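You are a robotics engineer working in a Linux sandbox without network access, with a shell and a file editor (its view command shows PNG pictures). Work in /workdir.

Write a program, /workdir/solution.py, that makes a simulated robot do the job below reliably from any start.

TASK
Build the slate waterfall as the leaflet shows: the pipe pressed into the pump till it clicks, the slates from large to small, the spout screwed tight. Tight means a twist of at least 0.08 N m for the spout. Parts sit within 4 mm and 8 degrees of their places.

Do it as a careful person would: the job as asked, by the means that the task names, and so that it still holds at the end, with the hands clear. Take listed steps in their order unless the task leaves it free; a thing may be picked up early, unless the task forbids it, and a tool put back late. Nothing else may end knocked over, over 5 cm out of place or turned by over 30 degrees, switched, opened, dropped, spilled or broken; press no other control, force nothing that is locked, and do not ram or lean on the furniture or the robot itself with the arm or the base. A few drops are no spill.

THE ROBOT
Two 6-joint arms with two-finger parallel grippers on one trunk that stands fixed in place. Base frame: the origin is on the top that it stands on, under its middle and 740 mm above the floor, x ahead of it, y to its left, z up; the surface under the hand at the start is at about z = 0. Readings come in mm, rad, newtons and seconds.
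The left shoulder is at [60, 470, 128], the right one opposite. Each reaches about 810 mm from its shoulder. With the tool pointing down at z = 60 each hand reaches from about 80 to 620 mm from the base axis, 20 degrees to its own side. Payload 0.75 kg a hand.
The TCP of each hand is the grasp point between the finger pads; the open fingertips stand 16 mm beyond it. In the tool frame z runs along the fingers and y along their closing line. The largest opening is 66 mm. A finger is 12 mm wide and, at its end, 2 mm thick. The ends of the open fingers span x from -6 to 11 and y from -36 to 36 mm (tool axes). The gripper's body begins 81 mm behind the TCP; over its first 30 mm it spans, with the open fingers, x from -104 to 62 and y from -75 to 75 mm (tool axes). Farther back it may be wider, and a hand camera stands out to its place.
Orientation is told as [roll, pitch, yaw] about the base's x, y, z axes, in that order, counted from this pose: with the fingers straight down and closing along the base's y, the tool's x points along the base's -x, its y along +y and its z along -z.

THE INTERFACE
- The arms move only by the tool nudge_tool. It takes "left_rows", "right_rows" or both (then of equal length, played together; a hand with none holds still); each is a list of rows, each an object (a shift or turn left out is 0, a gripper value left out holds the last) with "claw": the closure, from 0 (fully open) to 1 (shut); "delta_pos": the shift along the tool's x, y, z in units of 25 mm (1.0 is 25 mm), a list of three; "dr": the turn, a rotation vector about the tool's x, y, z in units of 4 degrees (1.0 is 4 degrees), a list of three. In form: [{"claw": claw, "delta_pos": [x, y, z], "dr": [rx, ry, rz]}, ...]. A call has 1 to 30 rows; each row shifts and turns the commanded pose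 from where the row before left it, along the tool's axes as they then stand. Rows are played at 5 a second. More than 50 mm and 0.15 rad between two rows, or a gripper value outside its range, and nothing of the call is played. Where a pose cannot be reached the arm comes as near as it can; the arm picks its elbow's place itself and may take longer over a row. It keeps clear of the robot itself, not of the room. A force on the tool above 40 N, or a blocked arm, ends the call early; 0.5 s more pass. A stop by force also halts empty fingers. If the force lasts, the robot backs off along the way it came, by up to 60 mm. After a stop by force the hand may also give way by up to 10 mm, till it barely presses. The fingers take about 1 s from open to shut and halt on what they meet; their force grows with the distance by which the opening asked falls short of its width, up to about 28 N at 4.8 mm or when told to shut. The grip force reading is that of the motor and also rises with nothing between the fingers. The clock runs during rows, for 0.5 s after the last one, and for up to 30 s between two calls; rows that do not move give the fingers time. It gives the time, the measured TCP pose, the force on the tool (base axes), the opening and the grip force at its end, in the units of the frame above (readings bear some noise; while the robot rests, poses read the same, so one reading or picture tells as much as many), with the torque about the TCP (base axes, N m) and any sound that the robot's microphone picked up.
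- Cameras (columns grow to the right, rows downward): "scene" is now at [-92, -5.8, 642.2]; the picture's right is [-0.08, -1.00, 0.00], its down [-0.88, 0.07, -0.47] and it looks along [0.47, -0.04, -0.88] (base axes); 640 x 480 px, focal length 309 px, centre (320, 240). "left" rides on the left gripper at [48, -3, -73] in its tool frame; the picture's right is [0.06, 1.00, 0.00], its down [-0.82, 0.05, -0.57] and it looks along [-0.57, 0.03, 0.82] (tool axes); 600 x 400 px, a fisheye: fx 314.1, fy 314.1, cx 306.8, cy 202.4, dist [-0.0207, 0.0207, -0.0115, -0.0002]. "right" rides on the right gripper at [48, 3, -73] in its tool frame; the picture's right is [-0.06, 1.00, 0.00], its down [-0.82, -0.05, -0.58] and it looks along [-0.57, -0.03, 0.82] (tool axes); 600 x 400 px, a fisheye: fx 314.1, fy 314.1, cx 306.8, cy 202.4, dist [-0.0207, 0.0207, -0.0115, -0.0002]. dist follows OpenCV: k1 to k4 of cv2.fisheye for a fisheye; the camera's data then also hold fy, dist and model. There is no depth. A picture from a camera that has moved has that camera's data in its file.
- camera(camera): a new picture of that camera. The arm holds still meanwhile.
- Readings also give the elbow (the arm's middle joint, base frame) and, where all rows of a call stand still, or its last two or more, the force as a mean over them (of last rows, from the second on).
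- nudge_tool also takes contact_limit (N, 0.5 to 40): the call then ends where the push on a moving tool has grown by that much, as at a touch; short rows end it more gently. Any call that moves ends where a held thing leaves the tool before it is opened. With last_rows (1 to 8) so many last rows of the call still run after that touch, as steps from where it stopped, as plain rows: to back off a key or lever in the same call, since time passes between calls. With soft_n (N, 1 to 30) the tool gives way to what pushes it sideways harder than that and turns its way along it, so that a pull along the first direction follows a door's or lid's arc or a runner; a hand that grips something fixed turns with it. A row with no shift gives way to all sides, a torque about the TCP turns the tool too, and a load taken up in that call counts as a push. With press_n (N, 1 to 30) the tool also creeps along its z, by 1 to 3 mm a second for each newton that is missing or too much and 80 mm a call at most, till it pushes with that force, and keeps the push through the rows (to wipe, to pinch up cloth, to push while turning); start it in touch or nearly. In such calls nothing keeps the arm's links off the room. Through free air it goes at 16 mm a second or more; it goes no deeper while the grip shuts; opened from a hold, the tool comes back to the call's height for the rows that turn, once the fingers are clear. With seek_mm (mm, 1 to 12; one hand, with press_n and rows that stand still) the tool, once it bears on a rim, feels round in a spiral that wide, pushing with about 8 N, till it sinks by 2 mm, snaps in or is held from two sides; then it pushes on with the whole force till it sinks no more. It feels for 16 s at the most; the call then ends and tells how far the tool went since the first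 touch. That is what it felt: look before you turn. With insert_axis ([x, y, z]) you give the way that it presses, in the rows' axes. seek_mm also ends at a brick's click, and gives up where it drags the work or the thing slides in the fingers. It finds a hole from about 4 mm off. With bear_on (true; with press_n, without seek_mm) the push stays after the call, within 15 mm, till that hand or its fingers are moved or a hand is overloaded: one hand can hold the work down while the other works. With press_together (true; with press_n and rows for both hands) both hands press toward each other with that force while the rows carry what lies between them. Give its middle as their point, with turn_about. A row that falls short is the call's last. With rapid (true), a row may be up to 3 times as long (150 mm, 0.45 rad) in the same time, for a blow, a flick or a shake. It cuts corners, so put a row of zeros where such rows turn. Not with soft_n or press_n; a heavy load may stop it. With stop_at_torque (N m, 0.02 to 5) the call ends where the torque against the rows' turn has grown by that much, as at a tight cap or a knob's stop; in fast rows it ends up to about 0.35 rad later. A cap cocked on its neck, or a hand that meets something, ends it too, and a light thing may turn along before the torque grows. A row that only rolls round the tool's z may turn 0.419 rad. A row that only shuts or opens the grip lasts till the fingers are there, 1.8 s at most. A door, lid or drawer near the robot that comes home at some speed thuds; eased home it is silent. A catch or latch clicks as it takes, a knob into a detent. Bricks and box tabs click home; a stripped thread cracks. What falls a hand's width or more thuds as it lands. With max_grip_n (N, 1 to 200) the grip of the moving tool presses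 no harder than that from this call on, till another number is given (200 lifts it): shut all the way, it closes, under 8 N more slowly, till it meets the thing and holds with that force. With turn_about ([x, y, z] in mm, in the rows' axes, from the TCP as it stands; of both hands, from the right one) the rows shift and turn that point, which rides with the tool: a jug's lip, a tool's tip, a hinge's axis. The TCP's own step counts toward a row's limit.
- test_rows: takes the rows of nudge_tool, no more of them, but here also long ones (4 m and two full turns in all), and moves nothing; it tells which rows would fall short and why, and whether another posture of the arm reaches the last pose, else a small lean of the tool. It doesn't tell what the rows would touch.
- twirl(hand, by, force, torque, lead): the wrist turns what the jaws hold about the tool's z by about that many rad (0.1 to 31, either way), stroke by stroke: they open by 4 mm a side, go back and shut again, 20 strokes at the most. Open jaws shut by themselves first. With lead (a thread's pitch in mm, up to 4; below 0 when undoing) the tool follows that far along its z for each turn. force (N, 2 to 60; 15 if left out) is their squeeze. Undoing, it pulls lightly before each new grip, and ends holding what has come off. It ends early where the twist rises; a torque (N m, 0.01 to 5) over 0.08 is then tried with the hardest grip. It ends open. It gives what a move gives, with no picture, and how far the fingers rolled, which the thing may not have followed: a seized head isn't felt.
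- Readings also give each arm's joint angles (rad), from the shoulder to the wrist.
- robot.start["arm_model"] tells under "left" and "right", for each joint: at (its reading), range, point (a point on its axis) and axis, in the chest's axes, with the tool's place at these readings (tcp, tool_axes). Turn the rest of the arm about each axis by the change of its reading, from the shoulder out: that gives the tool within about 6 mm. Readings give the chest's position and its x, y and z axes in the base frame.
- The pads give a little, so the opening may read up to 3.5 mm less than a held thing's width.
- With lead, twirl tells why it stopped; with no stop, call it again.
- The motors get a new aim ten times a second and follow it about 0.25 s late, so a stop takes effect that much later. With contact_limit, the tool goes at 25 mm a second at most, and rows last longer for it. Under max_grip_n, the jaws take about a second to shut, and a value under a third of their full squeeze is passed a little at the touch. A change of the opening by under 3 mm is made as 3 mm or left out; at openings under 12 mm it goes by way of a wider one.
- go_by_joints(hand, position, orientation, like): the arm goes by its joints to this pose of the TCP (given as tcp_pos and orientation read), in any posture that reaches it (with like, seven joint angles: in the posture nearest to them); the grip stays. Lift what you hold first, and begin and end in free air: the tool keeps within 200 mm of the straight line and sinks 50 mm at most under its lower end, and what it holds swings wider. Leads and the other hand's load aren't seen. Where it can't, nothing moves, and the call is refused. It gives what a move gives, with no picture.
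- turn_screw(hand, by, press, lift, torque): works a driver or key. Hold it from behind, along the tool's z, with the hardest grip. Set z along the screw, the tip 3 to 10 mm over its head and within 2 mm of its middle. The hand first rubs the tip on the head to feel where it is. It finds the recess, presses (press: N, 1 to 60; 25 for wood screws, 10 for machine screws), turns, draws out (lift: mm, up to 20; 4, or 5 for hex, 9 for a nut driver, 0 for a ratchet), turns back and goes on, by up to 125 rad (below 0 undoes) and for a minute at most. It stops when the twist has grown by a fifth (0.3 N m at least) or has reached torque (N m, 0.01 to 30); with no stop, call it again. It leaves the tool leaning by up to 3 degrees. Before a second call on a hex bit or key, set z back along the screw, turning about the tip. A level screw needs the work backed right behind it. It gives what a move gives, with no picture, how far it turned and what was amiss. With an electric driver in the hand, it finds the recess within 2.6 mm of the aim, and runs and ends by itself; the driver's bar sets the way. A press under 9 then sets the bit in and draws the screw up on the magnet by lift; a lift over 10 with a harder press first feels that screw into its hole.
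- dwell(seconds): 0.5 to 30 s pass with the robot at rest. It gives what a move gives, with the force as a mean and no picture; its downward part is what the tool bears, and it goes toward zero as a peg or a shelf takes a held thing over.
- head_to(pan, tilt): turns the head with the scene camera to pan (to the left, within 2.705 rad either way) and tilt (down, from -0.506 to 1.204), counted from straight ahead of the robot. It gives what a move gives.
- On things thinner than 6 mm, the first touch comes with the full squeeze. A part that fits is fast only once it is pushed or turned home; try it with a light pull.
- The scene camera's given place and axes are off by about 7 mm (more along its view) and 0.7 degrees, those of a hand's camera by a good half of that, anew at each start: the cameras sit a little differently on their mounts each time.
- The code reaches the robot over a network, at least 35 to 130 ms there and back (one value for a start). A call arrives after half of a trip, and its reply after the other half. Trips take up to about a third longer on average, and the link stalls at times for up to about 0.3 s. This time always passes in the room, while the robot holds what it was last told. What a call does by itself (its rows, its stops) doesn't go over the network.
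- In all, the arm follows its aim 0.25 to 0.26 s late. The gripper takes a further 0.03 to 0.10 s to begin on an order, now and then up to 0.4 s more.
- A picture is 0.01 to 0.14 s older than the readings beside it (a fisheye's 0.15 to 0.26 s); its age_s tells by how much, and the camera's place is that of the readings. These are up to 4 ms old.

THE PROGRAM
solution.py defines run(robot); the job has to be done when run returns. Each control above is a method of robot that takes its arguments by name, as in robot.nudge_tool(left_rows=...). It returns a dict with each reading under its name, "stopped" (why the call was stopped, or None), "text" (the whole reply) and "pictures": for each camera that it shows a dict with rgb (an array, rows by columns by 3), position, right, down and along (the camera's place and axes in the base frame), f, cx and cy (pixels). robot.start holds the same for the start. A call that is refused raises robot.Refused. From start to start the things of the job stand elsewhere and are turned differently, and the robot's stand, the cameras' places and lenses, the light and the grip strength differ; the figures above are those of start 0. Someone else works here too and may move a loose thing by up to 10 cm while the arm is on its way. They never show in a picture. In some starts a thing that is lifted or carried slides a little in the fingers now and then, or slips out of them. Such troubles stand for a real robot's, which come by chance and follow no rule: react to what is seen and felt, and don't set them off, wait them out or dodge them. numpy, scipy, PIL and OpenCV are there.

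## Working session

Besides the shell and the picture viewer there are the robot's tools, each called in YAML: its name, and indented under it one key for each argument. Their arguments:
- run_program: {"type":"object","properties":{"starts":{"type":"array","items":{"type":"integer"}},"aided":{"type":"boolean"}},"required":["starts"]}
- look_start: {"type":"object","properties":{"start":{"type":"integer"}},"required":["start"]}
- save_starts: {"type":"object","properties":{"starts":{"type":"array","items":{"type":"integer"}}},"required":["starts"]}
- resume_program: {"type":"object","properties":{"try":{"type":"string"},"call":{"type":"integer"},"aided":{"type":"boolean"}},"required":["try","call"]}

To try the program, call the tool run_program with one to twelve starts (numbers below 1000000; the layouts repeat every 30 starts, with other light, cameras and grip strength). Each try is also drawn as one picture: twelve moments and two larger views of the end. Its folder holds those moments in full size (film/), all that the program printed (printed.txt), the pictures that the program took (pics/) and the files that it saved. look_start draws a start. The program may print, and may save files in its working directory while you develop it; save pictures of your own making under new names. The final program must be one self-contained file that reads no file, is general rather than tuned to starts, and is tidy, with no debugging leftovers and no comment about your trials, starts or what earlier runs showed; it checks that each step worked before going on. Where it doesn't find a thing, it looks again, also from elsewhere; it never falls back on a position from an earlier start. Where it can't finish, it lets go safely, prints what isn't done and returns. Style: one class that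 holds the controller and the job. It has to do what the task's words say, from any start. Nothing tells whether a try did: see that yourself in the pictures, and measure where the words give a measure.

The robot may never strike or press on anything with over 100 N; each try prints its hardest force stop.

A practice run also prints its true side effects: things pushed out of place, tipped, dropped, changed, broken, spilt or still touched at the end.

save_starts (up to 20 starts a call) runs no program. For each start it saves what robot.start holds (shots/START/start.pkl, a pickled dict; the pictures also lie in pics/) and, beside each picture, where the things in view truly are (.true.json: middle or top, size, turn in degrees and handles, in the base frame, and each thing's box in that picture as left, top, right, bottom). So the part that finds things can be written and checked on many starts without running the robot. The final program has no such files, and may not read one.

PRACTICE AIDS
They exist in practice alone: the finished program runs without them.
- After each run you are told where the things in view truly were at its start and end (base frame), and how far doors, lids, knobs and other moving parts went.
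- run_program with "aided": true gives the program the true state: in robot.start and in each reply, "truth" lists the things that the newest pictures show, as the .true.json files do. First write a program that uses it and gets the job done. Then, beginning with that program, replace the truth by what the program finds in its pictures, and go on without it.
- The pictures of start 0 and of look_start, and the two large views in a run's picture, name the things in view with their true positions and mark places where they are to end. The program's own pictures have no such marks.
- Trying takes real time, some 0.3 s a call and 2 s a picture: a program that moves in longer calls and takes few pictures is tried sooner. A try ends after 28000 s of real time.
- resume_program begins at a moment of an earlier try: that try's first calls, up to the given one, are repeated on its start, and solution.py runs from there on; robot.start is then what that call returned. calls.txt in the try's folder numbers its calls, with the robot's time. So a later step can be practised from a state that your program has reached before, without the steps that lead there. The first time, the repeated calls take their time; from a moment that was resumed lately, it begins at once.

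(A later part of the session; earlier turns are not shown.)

View /workdir/view/a.png

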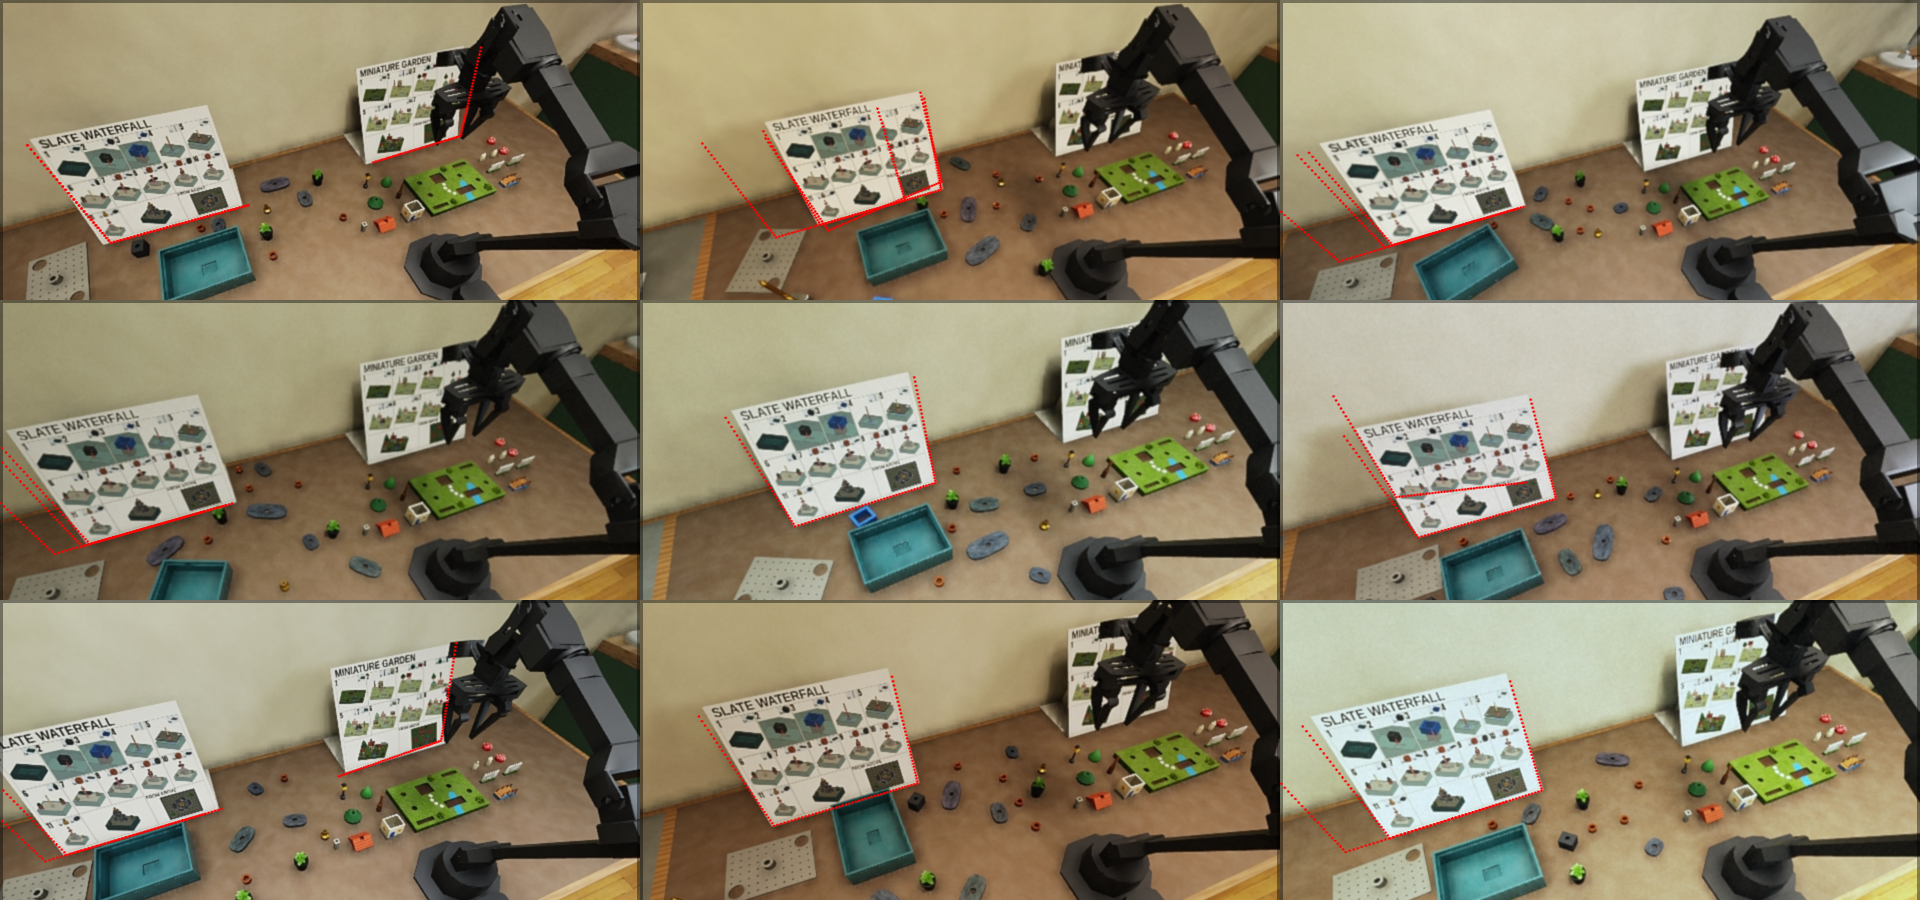

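```bash
cd /workdir && wc -l src/*.py dev/*.py && cat src/a_math.py src/b_edges.py
```

```text
  209 src/a_math.py
  203 src/b_edges.py
   68 src/c_parts.py
   65 src/d_find.py
   59 src/e_adjust.py
   43 src/f_space.py
   31 dev/base_explore.py
   74 dev/collect.py
   48 dev/fitm.py
   26 dev/fitm2.py
   89 dev/kin.py
   13 dev/kin0.py
   38 dev/lib.py
    9 dev/lst.py
   12 dev/mont.py
   57 dev/motion_test.py
   48 dev/pnpdeck.py
   13 dev/scan.py
   15 dev/shapes0.py
   12 dev/showlog.py
   19 dev/t1.py
   11 dev/t10.py
   37 dev/t11.py
   31 dev/t12.py
   10 dev/t13.py
   28 dev/t14.py
   18 dev/t15.py
   10 dev/t16.py
   15 dev/t17.py
   27 dev/t18.py
   26 dev/t19.py
   13 dev/t2.py
   14 dev/t20.py
   16 dev/t3.py
   11 dev/t4.py
   17 dev/t5.py
   11 dev/t6.py
    8 dev/t7.py
    9 dev/t8.py
   30 dev/t9.py
 1493 total
"""Builds the slate waterfall: pump, jacket, pipe, deck, cups, slates with spacers, spout."""
import math
from types import SimpleNamespace as Record

import cv2
import numpy as np
from scipy.spatial.transform import Rotation

# ---------------------------------------------------------------- poses and the arms' kinematics
# Lengths are in mm, angles in rad. A pose is a 4 x 4 matrix. Joint vectors leave out the
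# dummy joint and count about the same axes on both arms.

HANDS = ("left", "right")
OTHER = {"left": "right", "right": "left"}
UP = np.array([0.0, 0.0, 1.0])
TOOL_DOWN = np.diag([-1.0, 1.0, -1.0])
SHOULDER = {"left": np.array([60.0, 470.0, 128.0]), "right": np.array([60.0, -470.0, 128.0])}
JOINT_SIGN = {"left": np.array([-1, 1, 1, -1, 1, -1]), "right": np.ones(6)}
JOINT_LOW = np.array([-3.054, -1.815, 0.30, -3.054, -1.832, -3.054])
JOINT_HIGH = np.array([3.054, 1.221, 3.106, 3.054, 2.199, 3.054])
UPPER_ARM = np.array([59.5, 0.0, 300.0])
FOREARM = 300.0
HAND_LENGTH = 199.8
FULL_OPENING = 66.0


def turn(axis, angle):
    """Rotation matrix about a base axis (0, 1, 2); an array of angles gives a stack of them."""
    angle = np.asarray(angle, float)
    out = np.zeros(angle.shape + (3, 3))
    i, j = (axis + 1) % 3, (axis + 2) % 3
    out[..., axis, axis] = 1
    out[..., i, i] = out[..., j, j] = np.cos(angle)
    out[..., j, i] = np.sin(angle)
    out[..., i, j] = -out[..., j, i]
    return out


def from_rotvec(vector):
    return Rotation.from_rotvec(vector).as_matrix()


def to_rotvec(matrix):
    return Rotation.from_matrix(matrix).as_rotvec()


def wrap(angle, period=2 * math.pi):
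    return (angle + period / 2) % period - period / 2


def norm(vectors):
    return np.linalg.norm(vectors, axis=-1)


def make_pose(position=(0, 0, 0), rotation=np.eye(3)):
    pose = np.eye(4)
    pose[:3, :3], pose[:3, 3] = rotation, position
    return pose


def upright(x, y, z=0.0, yaw=0.0):
    return make_pose((x, y, z), turn(2, yaw))


def inverse(pose):
    return make_pose(-pose[:3, :3].T @ pose[:3, 3], pose[:3, :3].T)


def apply(pose, points):
    return np.asarray(points, float) @ pose[:3, :3].T + pose[:3, 3]


def shifted(pose, step):
    return make_pose(pose[:3, 3] + step, pose[:3, :3])


def yaw_of(pose):
    return math.atan2(pose[1, 0], pose[0, 0])


def tilt_of(pose):
    return math.acos(min(1.0, abs(pose[2, 2])))


def tool_axes(heading, lean=0.0, roll=0.0):
    """Fingers down, the camera looking toward `heading`; `lean` swings the fingertips that way."""
    return turn(2, heading) @ turn(1, -lean) @ turn(0, roll) @ TOOL_DOWN


def facing(direction):
    """Axes whose z points along `direction`."""
    return turn(2, math.atan2(direction[1], direction[0])) @ turn(1, math.atan2(norm(direction[:2]), direction[2]))


def chain(hand, q):
    """Elbow, wrist, TCP and tool axes for joint angles q (one vector or a stack)."""
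    q = np.asarray(q, float)
    upper = turn(2, q[..., 0]) @ turn(1, q[..., 1])
    fore = upper @ turn(1, q[..., 2])
    axes = fore @ turn(2, q[..., 3]) @ turn(1, q[..., 4]) @ turn(2, q[..., 5])
    elbow = SHOULDER[hand] + upper @ UPPER_ARM
    wrist = elbow + FOREARM * fore[..., 2]
    return elbow, wrist, wrist + HAND_LENGTH * axes[..., 2], axes


def forward(hand, q):
    return make_pose(*chain(hand, q)[2:])


def backward(hand, pose, flipped=False):
    """Joint angles with the elbow up that give this pose, or None beyond the reach."""
    wrist = pose[:3, 3] - HAND_LENGTH * pose[:3, 2] - SHOULDER[hand]
    upper, span = norm(UPPER_ARM), norm(wrist)
    if not 40 < span < upper + FOREARM:
        return None
    slope = math.atan2(norm(wrist[:2]), wrist[2])
    shoulder = slope - math.acos((upper ** 2 + span ** 2 - FOREARM ** 2) / (2 * upper * span))
    shoulder -= math.atan2(UPPER_ARM[0], UPPER_ARM[2])
    fore = slope + math.acos((FOREARM ** 2 + span ** 2 - upper ** 2) / (2 * FOREARM * span))
    waist = math.atan2(wrist[1], wrist[0])
    rest = (turn(2, waist) @ turn(1, fore)).T @ pose[:3, :3]
    roll, bend = math.atan2(rest[1, 2], rest[0, 2]), math.acos(np.clip(rest[2, 2], -1, 1))
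    spin = math.atan2(rest[2, 1], -rest[2, 0])
    if flipped:
        roll, bend, spin = wrap(roll + math.pi), -bend, wrap(spin + math.pi)
    return np.array([waist, shoulder, fore - shoulder, roll, bend, spin])


# An arm's calibration: joint offsets, the camera's shift and turn on its mount, the base's shift
# and tilt, and the sag of shoulder and elbow at full stretch. These are their expected sizes.
CALIBRATION_SPREAD = np.r_[np.radians([1.0, 0.6, 0.6, 2.5, 2.0, 2.5]), [3.5] * 3, np.radians([0.4] * 3),
                           [2.5, 2.5, 1.5], np.radians([0.12, 0.12]), np.radians([0.3, 0.3])]


def joint_errors(q, calibration):
    errors = np.zeros_like(q) + calibration[:6]
    fore = np.sin(q[..., 1] + q[..., 2])
    errors[..., 1] += calibration[17] * (np.sin(q[..., 1] + 0.2) + fore) / 2
    errors[..., 2] += calibration[18] * fore
    return errors


def base_error(hand, calibration):
    tilt = turn(0, calibration[15]) @ turn(1, calibration[16])
    return make_pose(SHOULDER[hand] - tilt @ SHOULDER[hand] + calibration[12:15], tilt)


def true_tool(hand, q, calibration):
    """Where the TCP and the tool axes truly are when the motors read q."""
    base = base_error(hand, calibration)
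    tcp, axes = chain(hand, q + joint_errors(q, calibration))[2:]
    return apply(base, tcp), base[:3, :3] @ axes


def true_mount(mount, calibration):
    return make_pose(mount[:3, 3] + calibration[6:9], from_rotvec(calibration[9:12]) @ mount[:3, :3])


# ---------------------------------------------------------------- cameras

def project(lens, points):
    """Pixels of points given in the camera's frame."""
    x, y, z = np.moveaxis(points, -1, 0)
    if lens.dist is None:
        scale = 1 / np.maximum(z, 1e-3)
    else:
        radius = np.hypot(x, y) + 1e-9
        angle = np.minimum(np.arctan2(radius, z), 1.45)
        scale = angle * np.polyval(np.r_[lens.dist[::-1], 1], angle ** 2) / radius
    return np.stack([lens.cx + lens.fx * scale * x, lens.cy + lens.fy * scale * y], -1)


def pixels(view, points):
    return project(view.lens, (np.asarray(points, float) - view.pose[:3, 3]) @ view.pose[:3, :3])


def sample(image, uv):
    """Interpolated values of an image at pixels uv (any shape), zero outside of it."""
    flat = np.asarray(uv, np.float32).reshape(-1, 2)
    padded = np.zeros((-(-max(len(flat), 1) // 512) * 512, 2), np.float32)
    padded[:len(flat)] = flat
    values = cv2.remap(image, padded.reshape(-1, 512, 2), None, cv2.INTER_LINEAR)
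    return values.reshape((-1,) + image.shape[2:])[:len(flat)].reshape(uv.shape[:-1] + image.shape[2:])


def blur(image, sigma):
    return cv2.GaussianBlur(image, (0, 0), sigma)


def tones(rgb):
    """Log brightness, redness and blueness."""
    red, green, blue = np.moveaxis(np.log(rgb.astype(np.float32) + 12), -1, 0)
    return np.stack([(red + green + blue) / 3, red - green, blue - green], -1)


def make_view(picture):
    lens = Record(fx=picture["f"], fy=picture.get("fy", picture["f"]), cx=picture["cx"], cy=picture["cy"],
                  dist=np.array(picture["dist"]) if picture.get("dist") is not None else None)
    axes = from_rotvec(to_rotvec(np.array([picture["right"], picture["down"], picture["along"]]).T))
    rgb = blur(np.asarray(picture["rgb"], np.float32), 0.7)
    free = np.zeros(rgb.shape[:2], np.float32)
    free[3:-3, 3:-3] = 1
    if lens.dist is not None:
        rows, columns = np.indices(free.shape)
        free[np.hypot(columns - lens.cx, rows - lens.cy) > 1.02 * lens.fx] = 0
    return Record(lens=lens, pose=make_pose(picture["position"], axes), rgb=rgb, tones=tones(rgb), free=free,
                  hand=None, q=None, fields={})


# ---------------------------------------------------------------- fitting the edges of a part to pictures
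# A shape has a table of edge samples: point, tangent, the normals of the two faces that meet there,
# and how rough the edge is. Round parts also list the pieces of their profile (radius and height
# at both ends), whose flanks depend on the viewpoint.

def circle(diameter, centre=(0, 0), count=48):
    angles = np.arange(count) * 2 * math.pi / count
    return centre + diameter / 2 * np.c_[np.cos(angles), np.sin(angles)]


def rectangle(length, width):
    return np.array([(1, -1), (1, 1), (-1, 1), (-1, -1)]) * (length / 2, width / 2)


def oval(length, width):
    unit = circle(2, count=64)
    return np.sign(unit) * np.abs(unit) ** (2 / 3) * (length / 2, width / 2)


def loop(outline, z, face=1, rough=0.0):
    """Samples along an outline that runs anticlockwise round solid matter, or clockwise round a hole.
    It bounds a top (`face` 1) or an underside (-1)."""
    ring = np.vstack([outline, outline[:1]])
    along = np.r_[0, np.cumsum(norm(np.diff(ring, axis=0)))]
    count = int(4 * math.sqrt(along[-1]))
    at = (np.arange(count) + 0.5) / count * along[-1]

    def point(s):
        return np.c_[np.interp(s, along, ring[:, 0]), np.interp(s, along, ring[:, 1]), np.full(count, z)]

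    tangents = point(at + 0.3) - point(at - 0.3)
    tangents /= norm(tangents)[:, None]
    return np.c_[point(at), tangents, np.cross(tangents, UP), np.tile(np.r_[face * UP, rough], (count, 1))]


def hole(outline, z):
    return loop(outline[::-1], z)


def box_edges(length, width, height):
    outline = rectangle(length, width)
    corners = [[x, y, z, 0, 0, 1, np.sign(x), 0, 0, 0, np.sign(y), 0, 0]
               for x, y in outline for z in np.linspace(0, height, 10)[2:-1]]
    return np.vstack([loop(outline, height), loop(outline, 0, -1, rough=1.0)[::2], corners])


def flanks(profile, eye):
    """Samples along the outline of a round part as it is seen from `eye` (in its own frame)."""
    rows = []
    heading, distance = math.atan2(eye[1], eye[0]), norm(eye[:2]) + 1e-6
    for r0, z0, r1, z1 in profile:
        slope = (r1 - r0) / (z1 - z0)
        cosine = (r0 + slope * (eye[2] - z0)) / distance
        for side in (-1, 1) if abs(cosine) < 0.7 and distance > 0.3 * abs(eye[2] - z0) else ():
            angle = heading + side * math.acos(cosine)
            outward = np.array([math.cos(angle), math.sin(angle), 0])
            tangent = (outward * slope + UP) / math.hypot(slope, 1)
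            for z in np.linspace(z0, z1, int(2 * math.sqrt(z1 - z0)) + 2)[1:-1]:
                rows.append(np.r_[outward * (r0 + slope * (z - z0)) + z * UP, tangent, outward, 0, 0, 0, 0])
    return np.array(rows).reshape(-1, 13)


def visible_edges(view, shape, pose):
    """The samples that face the camera, with their pixels and outward normals in the picture."""
    eye = apply(inverse(pose), view.pose[:3, 3])
    table = np.vstack([shape.edges, flanks(shape.profile, eye)])
    sight = eye - table[:, :3]
    sight /= norm(sight)[:, None]
    toward = np.c_[(sight * table[:, 6:9]).sum(1), (sight * table[:, 9:12]).sum(1)]
    crease = (toward.min(1) > 0.05) & (table[:, 11] == 1)
    shown = crease | (toward.max(1) > 0.05) & (toward.min(1) < 0) | ~table[:, 9:12].any(1)
    table, crease = table[shown], crease[shown]
    uv, ahead, outward = pixels(view, apply(pose, table[:, :3] + 0.2 * np.stack([0 * table[:, :3], table[:, 3:6],
                                                                               table[:, 6:9]])))
    normals = (ahead - uv)[:, ::-1] * (1, -1) / (norm(ahead - uv)[:, None] + 1e-9)
    normals *= np.where(((outward - uv) * normals).sum(1) < 0, -1, 1)[:, None]
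    return Record(points=table[:, :3], uv=uv, normals=normals, crease=crease,
                  outer=(table[:, :2] * table[:, 6:8]).sum(1) > 0,
                  slack=np.hypot(1, table[:, 12] * view.lens.fx / norm(eye - table[:, :3])))


def edge_field(view, sigma):
    """Direction (as a doubled angle) and distinctness (0 to 1) of the colour edges at one scale."""
    if sigma not in view.fields:
        image = blur(view.tones * np.float32([1, 0.8, 0.8]), sigma)
        du, dv = (cv2.Sobel(image, cv2.CV_32F, *order) / 8 for order in ((1, 0), (0, 1)))
        uu, vv, uv = (du * du).sum(2), (dv * dv).sum(2), (du * dv).sum(2)
        view.fields[sigma] = np.dstack([uu - vv, 2 * uv]) / (uu + vv + (0.06 / (sigma + 0.7)) ** 2)[..., None]
    return view.fields[sigma] * view.free[..., None]


def search(view, shape, pose, reach, turns=(0.0,), swing=False):
    """The pose, slid by up to `reach` in its own plane and turned by one of `turns`, whose edges match best.
    With `swing` it is swung about the camera instead, as when the camera's aim is in doubt."""
    middle = apply(pose, shape.middle * UP)
    eye = make_pose(view.pose[:3, 3], facing(middle - view.pose[:3, 3]))
    distance = norm(middle - eye[:3, 3])

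    def moved(x, y, angle):
        if swing:
            return eye @ make_pose(rotation=from_rotvec([x / distance, y / distance, angle])) @ inverse(eye) @ pose
        return pose @ upright(x, y, 0, angle)

    pixel = distance / view.lens.fx
    for stride, sigma, span in ((2 * pixel, 1.3, reach), (0.7 * pixel, 0.4, 3 * pixel)):
        steps = np.arange(-math.ceil(span / stride), math.ceil(span / stride) + 1) * stride
        grid = np.stack(np.meshgrid(steps, steps), -1).reshape(-1, 2)
        grid = grid[norm(grid) <= span + stride / 2]
        field, best = edge_field(view, sigma), (-2.0, pose)
        for angle in turns:
            edges = visible_edges(view, shape, moved(0, 0, angle))
            slide = np.stack([pixels(view, apply(moved(*axis, angle), edges.points)) - edges.uv for axis in np.eye(2)])
            doubled = np.c_[edges.normals[:, 0] ** 2 - edges.normals[:, 1] ** 2, 2 * edges.normals.prod(1)]
            scores = (sample(field, edges.uv + np.tensordot(grid, slide, 1)) * doubled).sum((1, 2)) / (len(doubled) + 1)
            if scores.max() > best[0]:
                best = (scores.max(), moved(*grid[scores.argmax()], angle))
        pose = best[1]
        turns = np.array([-0.5, -0.25, 0, 0.25, 0.5]) * (turns[1] - turns[0]) if len(turns) > 1 else (0.0,)
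    return pose


def match_edges(view, shape, pose, reach):
    """Looks up to `reach` pixels across each sample for an edge. Brightness has to drop across a crease,
    and the shape's tint, if it has one, across its outline."""
    edges = visible_edges(view, shape, pose)
    widest = reach + edges.slack.max(initial=1) - 1
    offsets = np.arange(-math.ceil(widest) - 1.5, widest + 2, 0.5)
    lines = edges.uv[:, None] + offsets[:, None] * edges.normals[:, None]
    seen = sample(view.free, lines[:, np.abs(offsets) <= 2.5]).min(1) > 0.99
    along = edges.normals[:, None, ::-1] * (1, -1)
    colours = sum(sample(view.rgb, lines + side * along) for side in (-1, 0, 1)) / 3
    drop = (colours[:, :-2] - colours[:, 2:]) / (colours.mean((1, 2))[:, None, None] + 25)
    strength = np.where(edges.crease[:, None] & shape.matt, drop.mean(2), norm(drop) / 1.7)
    if shape.tint is not None:
        strength = np.where((edges.outer & ~edges.crease)[:, None], drop @ shape.tint, strength)
    strength = strength * (sample(view.free, lines[:, 1:-1]) > 0.99)
    before, middle, after, offsets = strength[:, :-2], strength[:, 1:-1], strength[:, 2:], offsets[2:-2]
    share = offsets / (reach + edges.slack[:, None] - 1)
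    peaks = np.where((middle > before) & (middle >= after) & (np.abs(share) <= 1), np.maximum(middle, 0), 0)
    best = np.arange(len(peaks)), (np.sqrt(peaks) * np.exp(-0.7 * share ** 2)).argmax(1)
    offset = offsets[best[1]] + np.clip(0.25 * (after - before)[best] / ((2 * middle - before - after)[best] + 1e-9),
                                        -0.5, 0.5)
    return Record(view=view, points=edges.points[seen], uv=(edges.uv + offset[:, None] * edges.normals)[seen],
                  normals=(edges.normals / edges.slack[:, None])[seen],
                  weight=np.clip((peaks[best] - 0.015) / 0.06, 0, 1)[seen], total=max(len(seen), 1))


def fit(views, shape, pose, spread, reaches=(3, 2, 2), prior=None):
    """Moves a pose till the shape's edges lie on those in the views. `spread` tells how far it is expected
    to shift along, and to turn about, the shape's axes at its middle; zero fixes that freedom.
    The result's support is the share of the unhidden samples that found their edge."""
    prior = pose if prior is None else prior
    centre = upright(0, 0, shape.middle)
    free = np.flatnonzero(spread)
    spread = np.asarray(spread, float)[free]

    def moved(change):
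        full = np.zeros(6)
        full[free] = change * spread
        return prior @ centre @ make_pose(full[:3], from_rotvec(full[3:])) @ inverse(centre)

    def misfit(change):
        there = moved(change)
        return np.concatenate([((pixels(m.view, apply(there, m.points)) - m.uv) * m.normals).sum(1) for m in matches])

    start = inverse(prior @ centre) @ pose @ centre
    change = np.r_[start[:3, 3], to_rotvec(start[:3, :3])][free] / spread
    for reach in reaches:
        matches = [match_edges(view, shape, moved(change), reach) for view in views]
        strength = np.concatenate([m.weight for m in matches])
        errors = misfit(change)
        slopes = np.stack([(misfit(change + 1e-3 * axis) - errors) * 1e3 for axis in np.eye(len(free))], 1)
        step = np.zeros(len(free))
        for width in np.linspace(reach, max(0.3 * reach, 0.8), 4):
            weights = strength / (1 + ((errors + slopes @ step) / width) ** 2) ** 2 / max(1.0, width) ** 2
            normal = slopes.T @ (slopes * weights[:, None]) + np.eye(len(free))
            step = -np.linalg.solve(normal, slopes.T @ (weights * errors) + change)
        change = change + step
    agree = np.minimum(strength * 2, 1) * (np.abs(misfit(change)) < 1.0)
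    for match, part in zip(matches, np.split(agree, np.cumsum([len(m.weight) for m in matches])[:-1])):
        match.agree = part
    doubt = np.zeros(6)
    doubt[free] = np.sqrt(np.diag(np.linalg.inv(normal))) * spread
    return Record(pose=moved(change), support=agree.sum() / (len(agree) + 2), doubt=doubt, matches=matches,
                  seen=len(agree) / sum(m.total for m in matches))


def hide(view, corners, margin=3):
    """Marks the convex body with these corners as hiding what lies behind it."""
    corners = np.asarray(corners, float)
    share = np.linspace(0, 1, 7)[:, None, None, None]
    points = apply(inverse(view.pose), (corners[:, None] * share + corners * (1 - share)).reshape(-1, 3))
    points = points[points[:, 2] > 0.15 * norm(points)]
    if len(points):
        outline = cv2.convexHull(np.int32(np.round(project(view.lens, points))))
        cv2.fillConvexPoly(view.free, outline, 0)
        cv2.polylines(view.free, [outline], True, 0, 2 * margin + 1)


def prism(outline, bottom, top):
    return np.vstack([np.c_[outline, np.full(len(outline), z)] for z in (bottom, top)])
```

```bash
cd /workdir && cat src/c_parts.py src/d_find.py src/e_adjust.py src/f_space.py
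```

```text
# ---------------------------------------------------------------- the kit
# A part's frame has its origin under its middle and x along its length.

def level(outline, z):
    return np.c_[outline, np.broadcast_to(z, len(outline))]


def make_shape(size, colour, patch, edges, profile=(), middle=None, tint=None, matt=True, shade=(-2, 2)):
    """`colour` is the part's redness and blueness beside the table's, and `shade` the range of its brightness.
    `patch` holds points of that colour; the fringe round the part holds points that lack it."""
    outline = circle(size[0] + 16, count=12) if profile else loop(rectangle(size[0] + 14, size[1] + 14), 0)[::4, :2]
    return Record(size=size, colour=np.float32(colour), shade=shade, patch=patch, edges=np.vstack(edges),
                  fringe=level(outline, patch[:, 2].mean()), profile=profile, round=bool(profile), matt=matt,
                  middle=size[2] if middle is None else middle, tint=None if tint is None else np.array(tint))


def frame_points(length, width, z):
    return loop(rectangle(length, width), z)[::3, :3]


def make_slate(length, width, colour):
    patch = level(np.vstack([oval(length * share, width * share)[::6] for share in (0.5, 0.8)]), 10)
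    return make_shape((length, width, 10), colour, patch,
                      [loop(oval(length - 1.5, width - 1), 9, rough=0.8), hole(circle(14.4), 10)], shade=(-1.1, 0.6))


def make_leaflet():
    """Its origin is the middle of the sheet's foot; the sheet leans back toward x."""
    edges = loop(rectangle(297, 420) + (148.5, 0), 0, rough=2.0)
    edges[:, :12] = (edges[:, :12].reshape(-1, 4, 3) @ LEAFLET_TILT.T).reshape(-1, 12)
    patch, fringe = ((frame_points(297 + extra, 420 + extra, 0) + (148.5, 0, 0)) @ LEAFLET_TILT.T for extra in (-14, 40))
    shape = make_shape((100, 100, 285), (-0.18, 0.23), patch, [edges], middle=0, tint=(0, 0, 1), shade=(0.25, 2))
    shape.fringe = fringe
    return shape


LEAFLET_TILT = turn(1, math.radians(18 - 90))
SLATES = ("largest slate", "large slate", "middle slate", "small slate", "smallest slate")
SLATE_COLOURS = ((-0.26, 0.32), (-0.14, 0.34), (-0.28, 0.22), (-0.2, 0.26), (-0.24, 0.32))
CUP_HOLES = ((78, 46), (-78, -46))
SHAPES = {
    "leaflet": make_leaflet(),
    "basin": make_shape((220, 160, 56), (-0.7, 0.28), frame_points(205, 145, 50),
                        [box_edges(220, 160, 56), hole(rectangle(210, 150), 56)], tint=(-1, 0.6, 0.4)),
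    "pump": make_shape((40, 32, 34), (-0.18, 0.23), frame_points(30, 22, 34),
                       [box_edges(40, 32, 34), hole(circle(12), 34)], shade=(-1.6, 0.3)),
    "jacket": make_shape((58, 50, 26), (-0.76, 0.6), frame_points(50, 42, 26),
                         [box_edges(58, 50, 26), hole(rectangle(42, 34), 26)]),
    "pipe": make_shape((12, 12, 158), (0.23, -0.53), level(np.zeros((12, 2)), np.linspace(65, 150, 12)),
                       [loop(circle(7.5), 158, rough=0.4)], [(6, 60, 6, 100), (6, 100, 6, 146), (4, 150, 4, 157)],
                       matt=False),
    "stand": make_shape((44, 44, 30), (-0.16, 0.14), frame_points(32, 32, 30), [box_edges(44, 44, 30)], matt=False),
    "deck": make_shape((208, 148, 21), (-0.16, 0.14), np.vstack([frame_points(90, 70, 6), frame_points(192, 132, 6)]),
                       [loop(rectangle(208, 148), 6), loop(circle(27.5), 21), hole(circle(13.6), 21),
                        *(hole(circle(35, centre), 6) for centre in CUP_HOLES)], middle=6, shade=(-0.4, 0.9)),
    "cup": make_shape((38, 38, 66), (-0.58, -0.8), level(circle(14, count=12), 52),
                      [loop(circle(38), 37.5), loop(circle(28), 0, -1, rough=1.0)],
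                      [(14, 0, 17, 29), (19, 30, 19, 37)], middle=37, matt=False),
    "spacer": make_shape((24, 24, 14), (0.36, -0.22), np.vstack([level(circle(19, count=8), z) for z in (8, 14)]),
                         [loop(circle(23.8), 14), hole(circle(14.4), 14), loop(circle(24), 0, -1, rough=0.7)],
                         [(12, 0, 12, 14)]),
    "spout": make_shape((25, 25, 29), (0.14, -0.55), level(circle(16, count=12), 13),
                        [loop(circle(14), 29), hole(circle(7.5), 29), loop(circle(25), 11.5, rough=0.4),
                         loop(circle(25), 0, -1, rough=0.7)], [(12.5, 0, 12.5, 11.5)], middle=20, matt=False),
    **{name: make_slate(124 - 18 * rank, 56 - 4 * rank, SLATE_COLOURS[rank]) for rank, name in enumerate(SLATES)},
}


# ---------------------------------------------------------------- finding parts on the table

TABLE = np.array([(-40.0, -700.0), (700.0, 800.0)])


def table_grid(spacing, corners=TABLE):
    steps = [np.arange(low, high, spacing) for low, high in np.transpose(corners)]
    return level(np.stack(np.meshgrid(*steps), -1).reshape(-1, 2), 0)


def beside_table(view):
    """The picture's tones less those of the bare table."""
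    uv = pixels(view, table_grid(8, [(-40, -600), (650, 650)]))
    seen = sample(view.tones, uv)[sample(view.free, uv) > 0.99]
    tan = seen[(seen[:, 1] > 0.05) & (seen[:, 2] < -0.03)]
    return view.tones - (np.median(tan, 0) if len(tan) > 20 else (4.8, 0.2, -0.3)).astype(np.float32)


def likeness(contrast, shape):
    """For each pixel, how well (0 to 1) it has the shape's colour."""
    strength = float(norm(shape.colour))
    along = contrast[..., 1:] @ shape.colour / strength ** 2
    across = contrast[..., 1:] @ (shape.colour[::-1] * np.float32([1, -1])) / strength
    hue = np.exp(-(across / (0.04 + 0.22 * strength * np.clip(along, 0.5, 1.5))) ** 2)
    lit = (contrast[..., 0] > shape.shade[0]) & (contrast[..., 0] < shape.shade[1])
    return np.clip(np.minimum(2 * along - 0.4, 5 - 2 * along), 0, 1) * hue * lit


def colour_share(view, alike, points):
    """The mean likeness over the unhidden points (the last axis but one); little in view counts against it."""
    uv = pixels(view, points)
    shown = sample(view.free, uv)
    return (sample(alike, uv) * shown).sum(-1) / np.maximum(shown.sum(-1), 0.5 * shown.shape[-1])


def slide_spread(shape, shift=4.0, swivel=0.08):
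    return [shift, shift, 0, 0, 0, 0 if shape.round else swivel]


def detect(view, kind, corners=TABLE, most=8):
    """Places where a part of this kind may stand, each with a score of its colour and its edges."""
    shape, base = SHAPES[kind], upright(0, 0, 5 if kind == "pipe" else 0)
    alike = likeness(beside_table(view), shape)
    spacing = np.clip(shape.size[1] / 5, 4, 16)
    grid = table_grid(spacing, corners)
    grid = grid[sample(cv2.dilate(blur(alike * view.free, 1), np.ones((9, 9))),
                       pixels(view, grid + shape.patch[0] * (1 if kind == "leaflet" else UP))) > 0.15]
    yaws = [0] if shape.round else np.radians([-8, 0, 8] if kind == "leaflet" else np.arange(0, 180, 15))
    response = np.array([colour_share(view, alike, grid[:, None] + apply(upright(0, 0, 0, yaw), shape.patch)) -
                         colour_share(view, alike, grid[:, None] + apply(upright(0, 0, 0, yaw), shape.fringe)) * 0.6
                         for yaw in yaws])
    best, found = response.max(0, initial=0), []
    while len(found) < most and best.max(initial=0) > 0.2:
        at = best.argmax()
        best[norm(grid - grid[at]) < max(0.6 * shape.size[1], 20)] = 0
        pose = upright(*grid[at], yaws[response[:, at].argmax()]) @ base
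        pose = search(view, shape, pose, 6 + 1.5 * spacing, (0,) if shape.round else np.radians(np.arange(-12, 13, 4)))
        result = fit([view], shape, pose, slide_spread(shape))
        colour = colour_share(view, alike, apply(result.pose, shape.patch))
        colour -= 0.5 * colour_share(view, alike, apply(result.pose, shape.fringe))
        found.append(Record(kind=kind, pose=result.pose,
                            score=result.support * min(1, 0.5 + result.seen * 0.7) * np.clip(0.35 + colour, 0, 1)))
    return sorted(found, key=lambda thing: -thing.score)


# ---------------------------------------------------------------- calibration from the hands' pictures
# A site is a place where a thing has stood still (x, y, z, yaw). A sighting holds the edges of the
# thing as one hand saw them there. Sites and both arms' calibrations are solved for together.

def make_site(pose, height_doubt=0.2):
    place = np.r_[pose[:3, 3], yaw_of(pose)]
    return Record(place=place, prior=place.copy(), spread=np.array([15, 15, height_doubt, 0.2]))


def make_sighting(match, site, worth=12):
    """`worth` is the number of independent half-pixel measurements that all of its edges count for."""
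    good = np.flatnonzero(match.agree > 0)
    good = good[::len(good) // 60 + 1]
    view = match.view
    return Record(hand=view.hand, q=view.q, mount=view.mount, lens=view.lens, site=site, points=match.points[good],
                  uv=match.uv[good], normals=match.normals[good],
                  weight=match.agree[good] * worth / max(match.agree[good].sum(), worth) / 0.5 ** 2)


def adjust(sightings, calibration):
    """Updates the calibration of one hand, and the sites that it saw, in place."""
    hand, lens, mount = sightings[0].hand, sightings[0].lens, sightings[0].mount
    sites = list({id(s.site): s.site for s in sightings}.values())
    counts = [len(s.uv) for s in sightings]
    row_view = np.repeat(np.arange(len(sightings)), counts)
    row_site = np.repeat([[id(site) for site in sites].index(id(s.site)) for s in sightings], counts)
    q = np.array([s.q for s in sightings])
    points, uv, normals, weight = (np.concatenate([getattr(s, key) for s in sightings])
                                   for key in ("points", "uv", "normals", "weight"))
    prior, spread = (np.array([getattr(site, key) for site in sites]) for key in ("prior", "spread"))
    size = len(CALIBRATION_SPREAD)

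    def misfit(arm, places):
        tcp, axes = true_tool(hand, q, arm * CALIBRATION_SPREAD)
        place = prior + places * spread
        world = np.einsum("nij,nj->ni", turn(2, place[:, 3])[row_site], points) + place[row_site, :3]
        local = np.einsum("nji,nj->ni", axes[row_view], world - tcp[row_view])
        seen = project(lens, apply(inverse(true_mount(mount, arm * CALIBRATION_SPREAD)), local))
        return ((seen - uv) * normals).sum(1)

    arm, places = calibration / CALIBRATION_SPREAD, (np.array([site.place for site in sites]) - prior) / spread
    for width in (20, 4, 1.5, 1.0):
        errors = misfit(arm, places)
        slopes = np.zeros((len(errors), size + places.size))
        for k, axis in enumerate(np.eye(size)):
            slopes[:, k] = (misfit(arm + 1e-3 * axis, places) - errors) * 1e3
        for k, axis in enumerate(np.eye(4)):
            slopes[np.arange(len(errors)), size + 4 * row_site + k] = (misfit(arm, places + 1e-3 * axis) - errors) * 1e3
        weights = weight / (1 + (errors / width) ** 2)
        normal = slopes.T @ (slopes * weights[:, None]) + np.eye(slopes.shape[1])
        step = -np.linalg.solve(normal, slopes.T @ (weights * errors) + np.r_[arm, places.ravel()])
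        arm, places = arm + step[:size], places + step[size:].reshape(-1, 4)
    calibration[:] = arm * CALIBRATION_SPREAD
    for site, place in zip(sites, prior + places * spread):
        site.place = place
    errors = np.split(misfit(arm, places), np.cumsum(counts)[:-1])
    return [math.sqrt(np.mean(part ** 2)) for part in errors]


# ---------------------------------------------------------------- free space
# The arms are rows of balls (x, y, z, radius); everything else is a box, rounded by some radius.

FINGER_BALLS = np.array([(-3.5, 1, 14, 2), (3.5, 1, 14, 2), (0, 2, 6, 6), (0, 4, -6, 8), (0, 7, -22, 12),
                         (0, 10, -42, 17), (0, 12, -62, 22)], float)
HAND_BALLS = np.array([(1, y, -102, 25) for y in (-54, -27, 0, 27, 54)] +
                      [(51, 0, -78, 16), (38, 0, -100, 14), (-82, 0, -128, 30), (-48, 0, -145, 22),
                       (0, 0, -145, 34), (0, 0, -195, 38)], float)


def make_box(pose, size, rounding=0.0):
    """A box that stands on the origin of `pose`."""
    return np.r_[inverse(pose @ upright(0, 0, size[2] / 2))[:3].ravel(), np.array(size) / 2 - rounding, rounding]


def make_post(x, y, diameter, top, bottom=0.0):
    rounding = 0.3 * min(diameter, top - bottom)
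    return make_box(upright(x, y, bottom), (diameter, diameter, top - bottom), rounding)


def hand_balls(opening):
    finger = FINGER_BALLS + (0, opening / 2, 0, 0)
    return np.vstack([finger, finger * (1, -1, 1, 1), HAND_BALLS])


def arm_balls(hand, q, balls):
    """The balls of a whole arm (hand's `balls` first) for a stack of true joint vectors."""
    elbow, wrist, tcp, axes = chain(hand, np.atleast_2d(q))
    forearm = wrist[:, None] + (elbow - wrist)[:, None] * np.linspace(0.15, 1, 6)[:, None]
    centres = np.concatenate([tcp[:, None] + np.einsum("nij,kj->nki", axes, balls[:, :3]), forearm], 1)
    return centres, np.r_[balls[:, 3], [38] * 6]


def gaps(centres, radii, boxes):
    """For each ball, its distance from the nearest box."""
    least = np.full(centres.shape[:-1], 1e3)
    for box in boxes:
        frame = box[:12].reshape(3, 4)
        beyond = np.abs(centres @ frame[:, :3].T + frame[:, 3]) - box[12:15]
        least = np.minimum(least, norm(np.maximum(beyond, 0)) + np.minimum(beyond.max(-1), 0) - box[15])
    return least - radii
```

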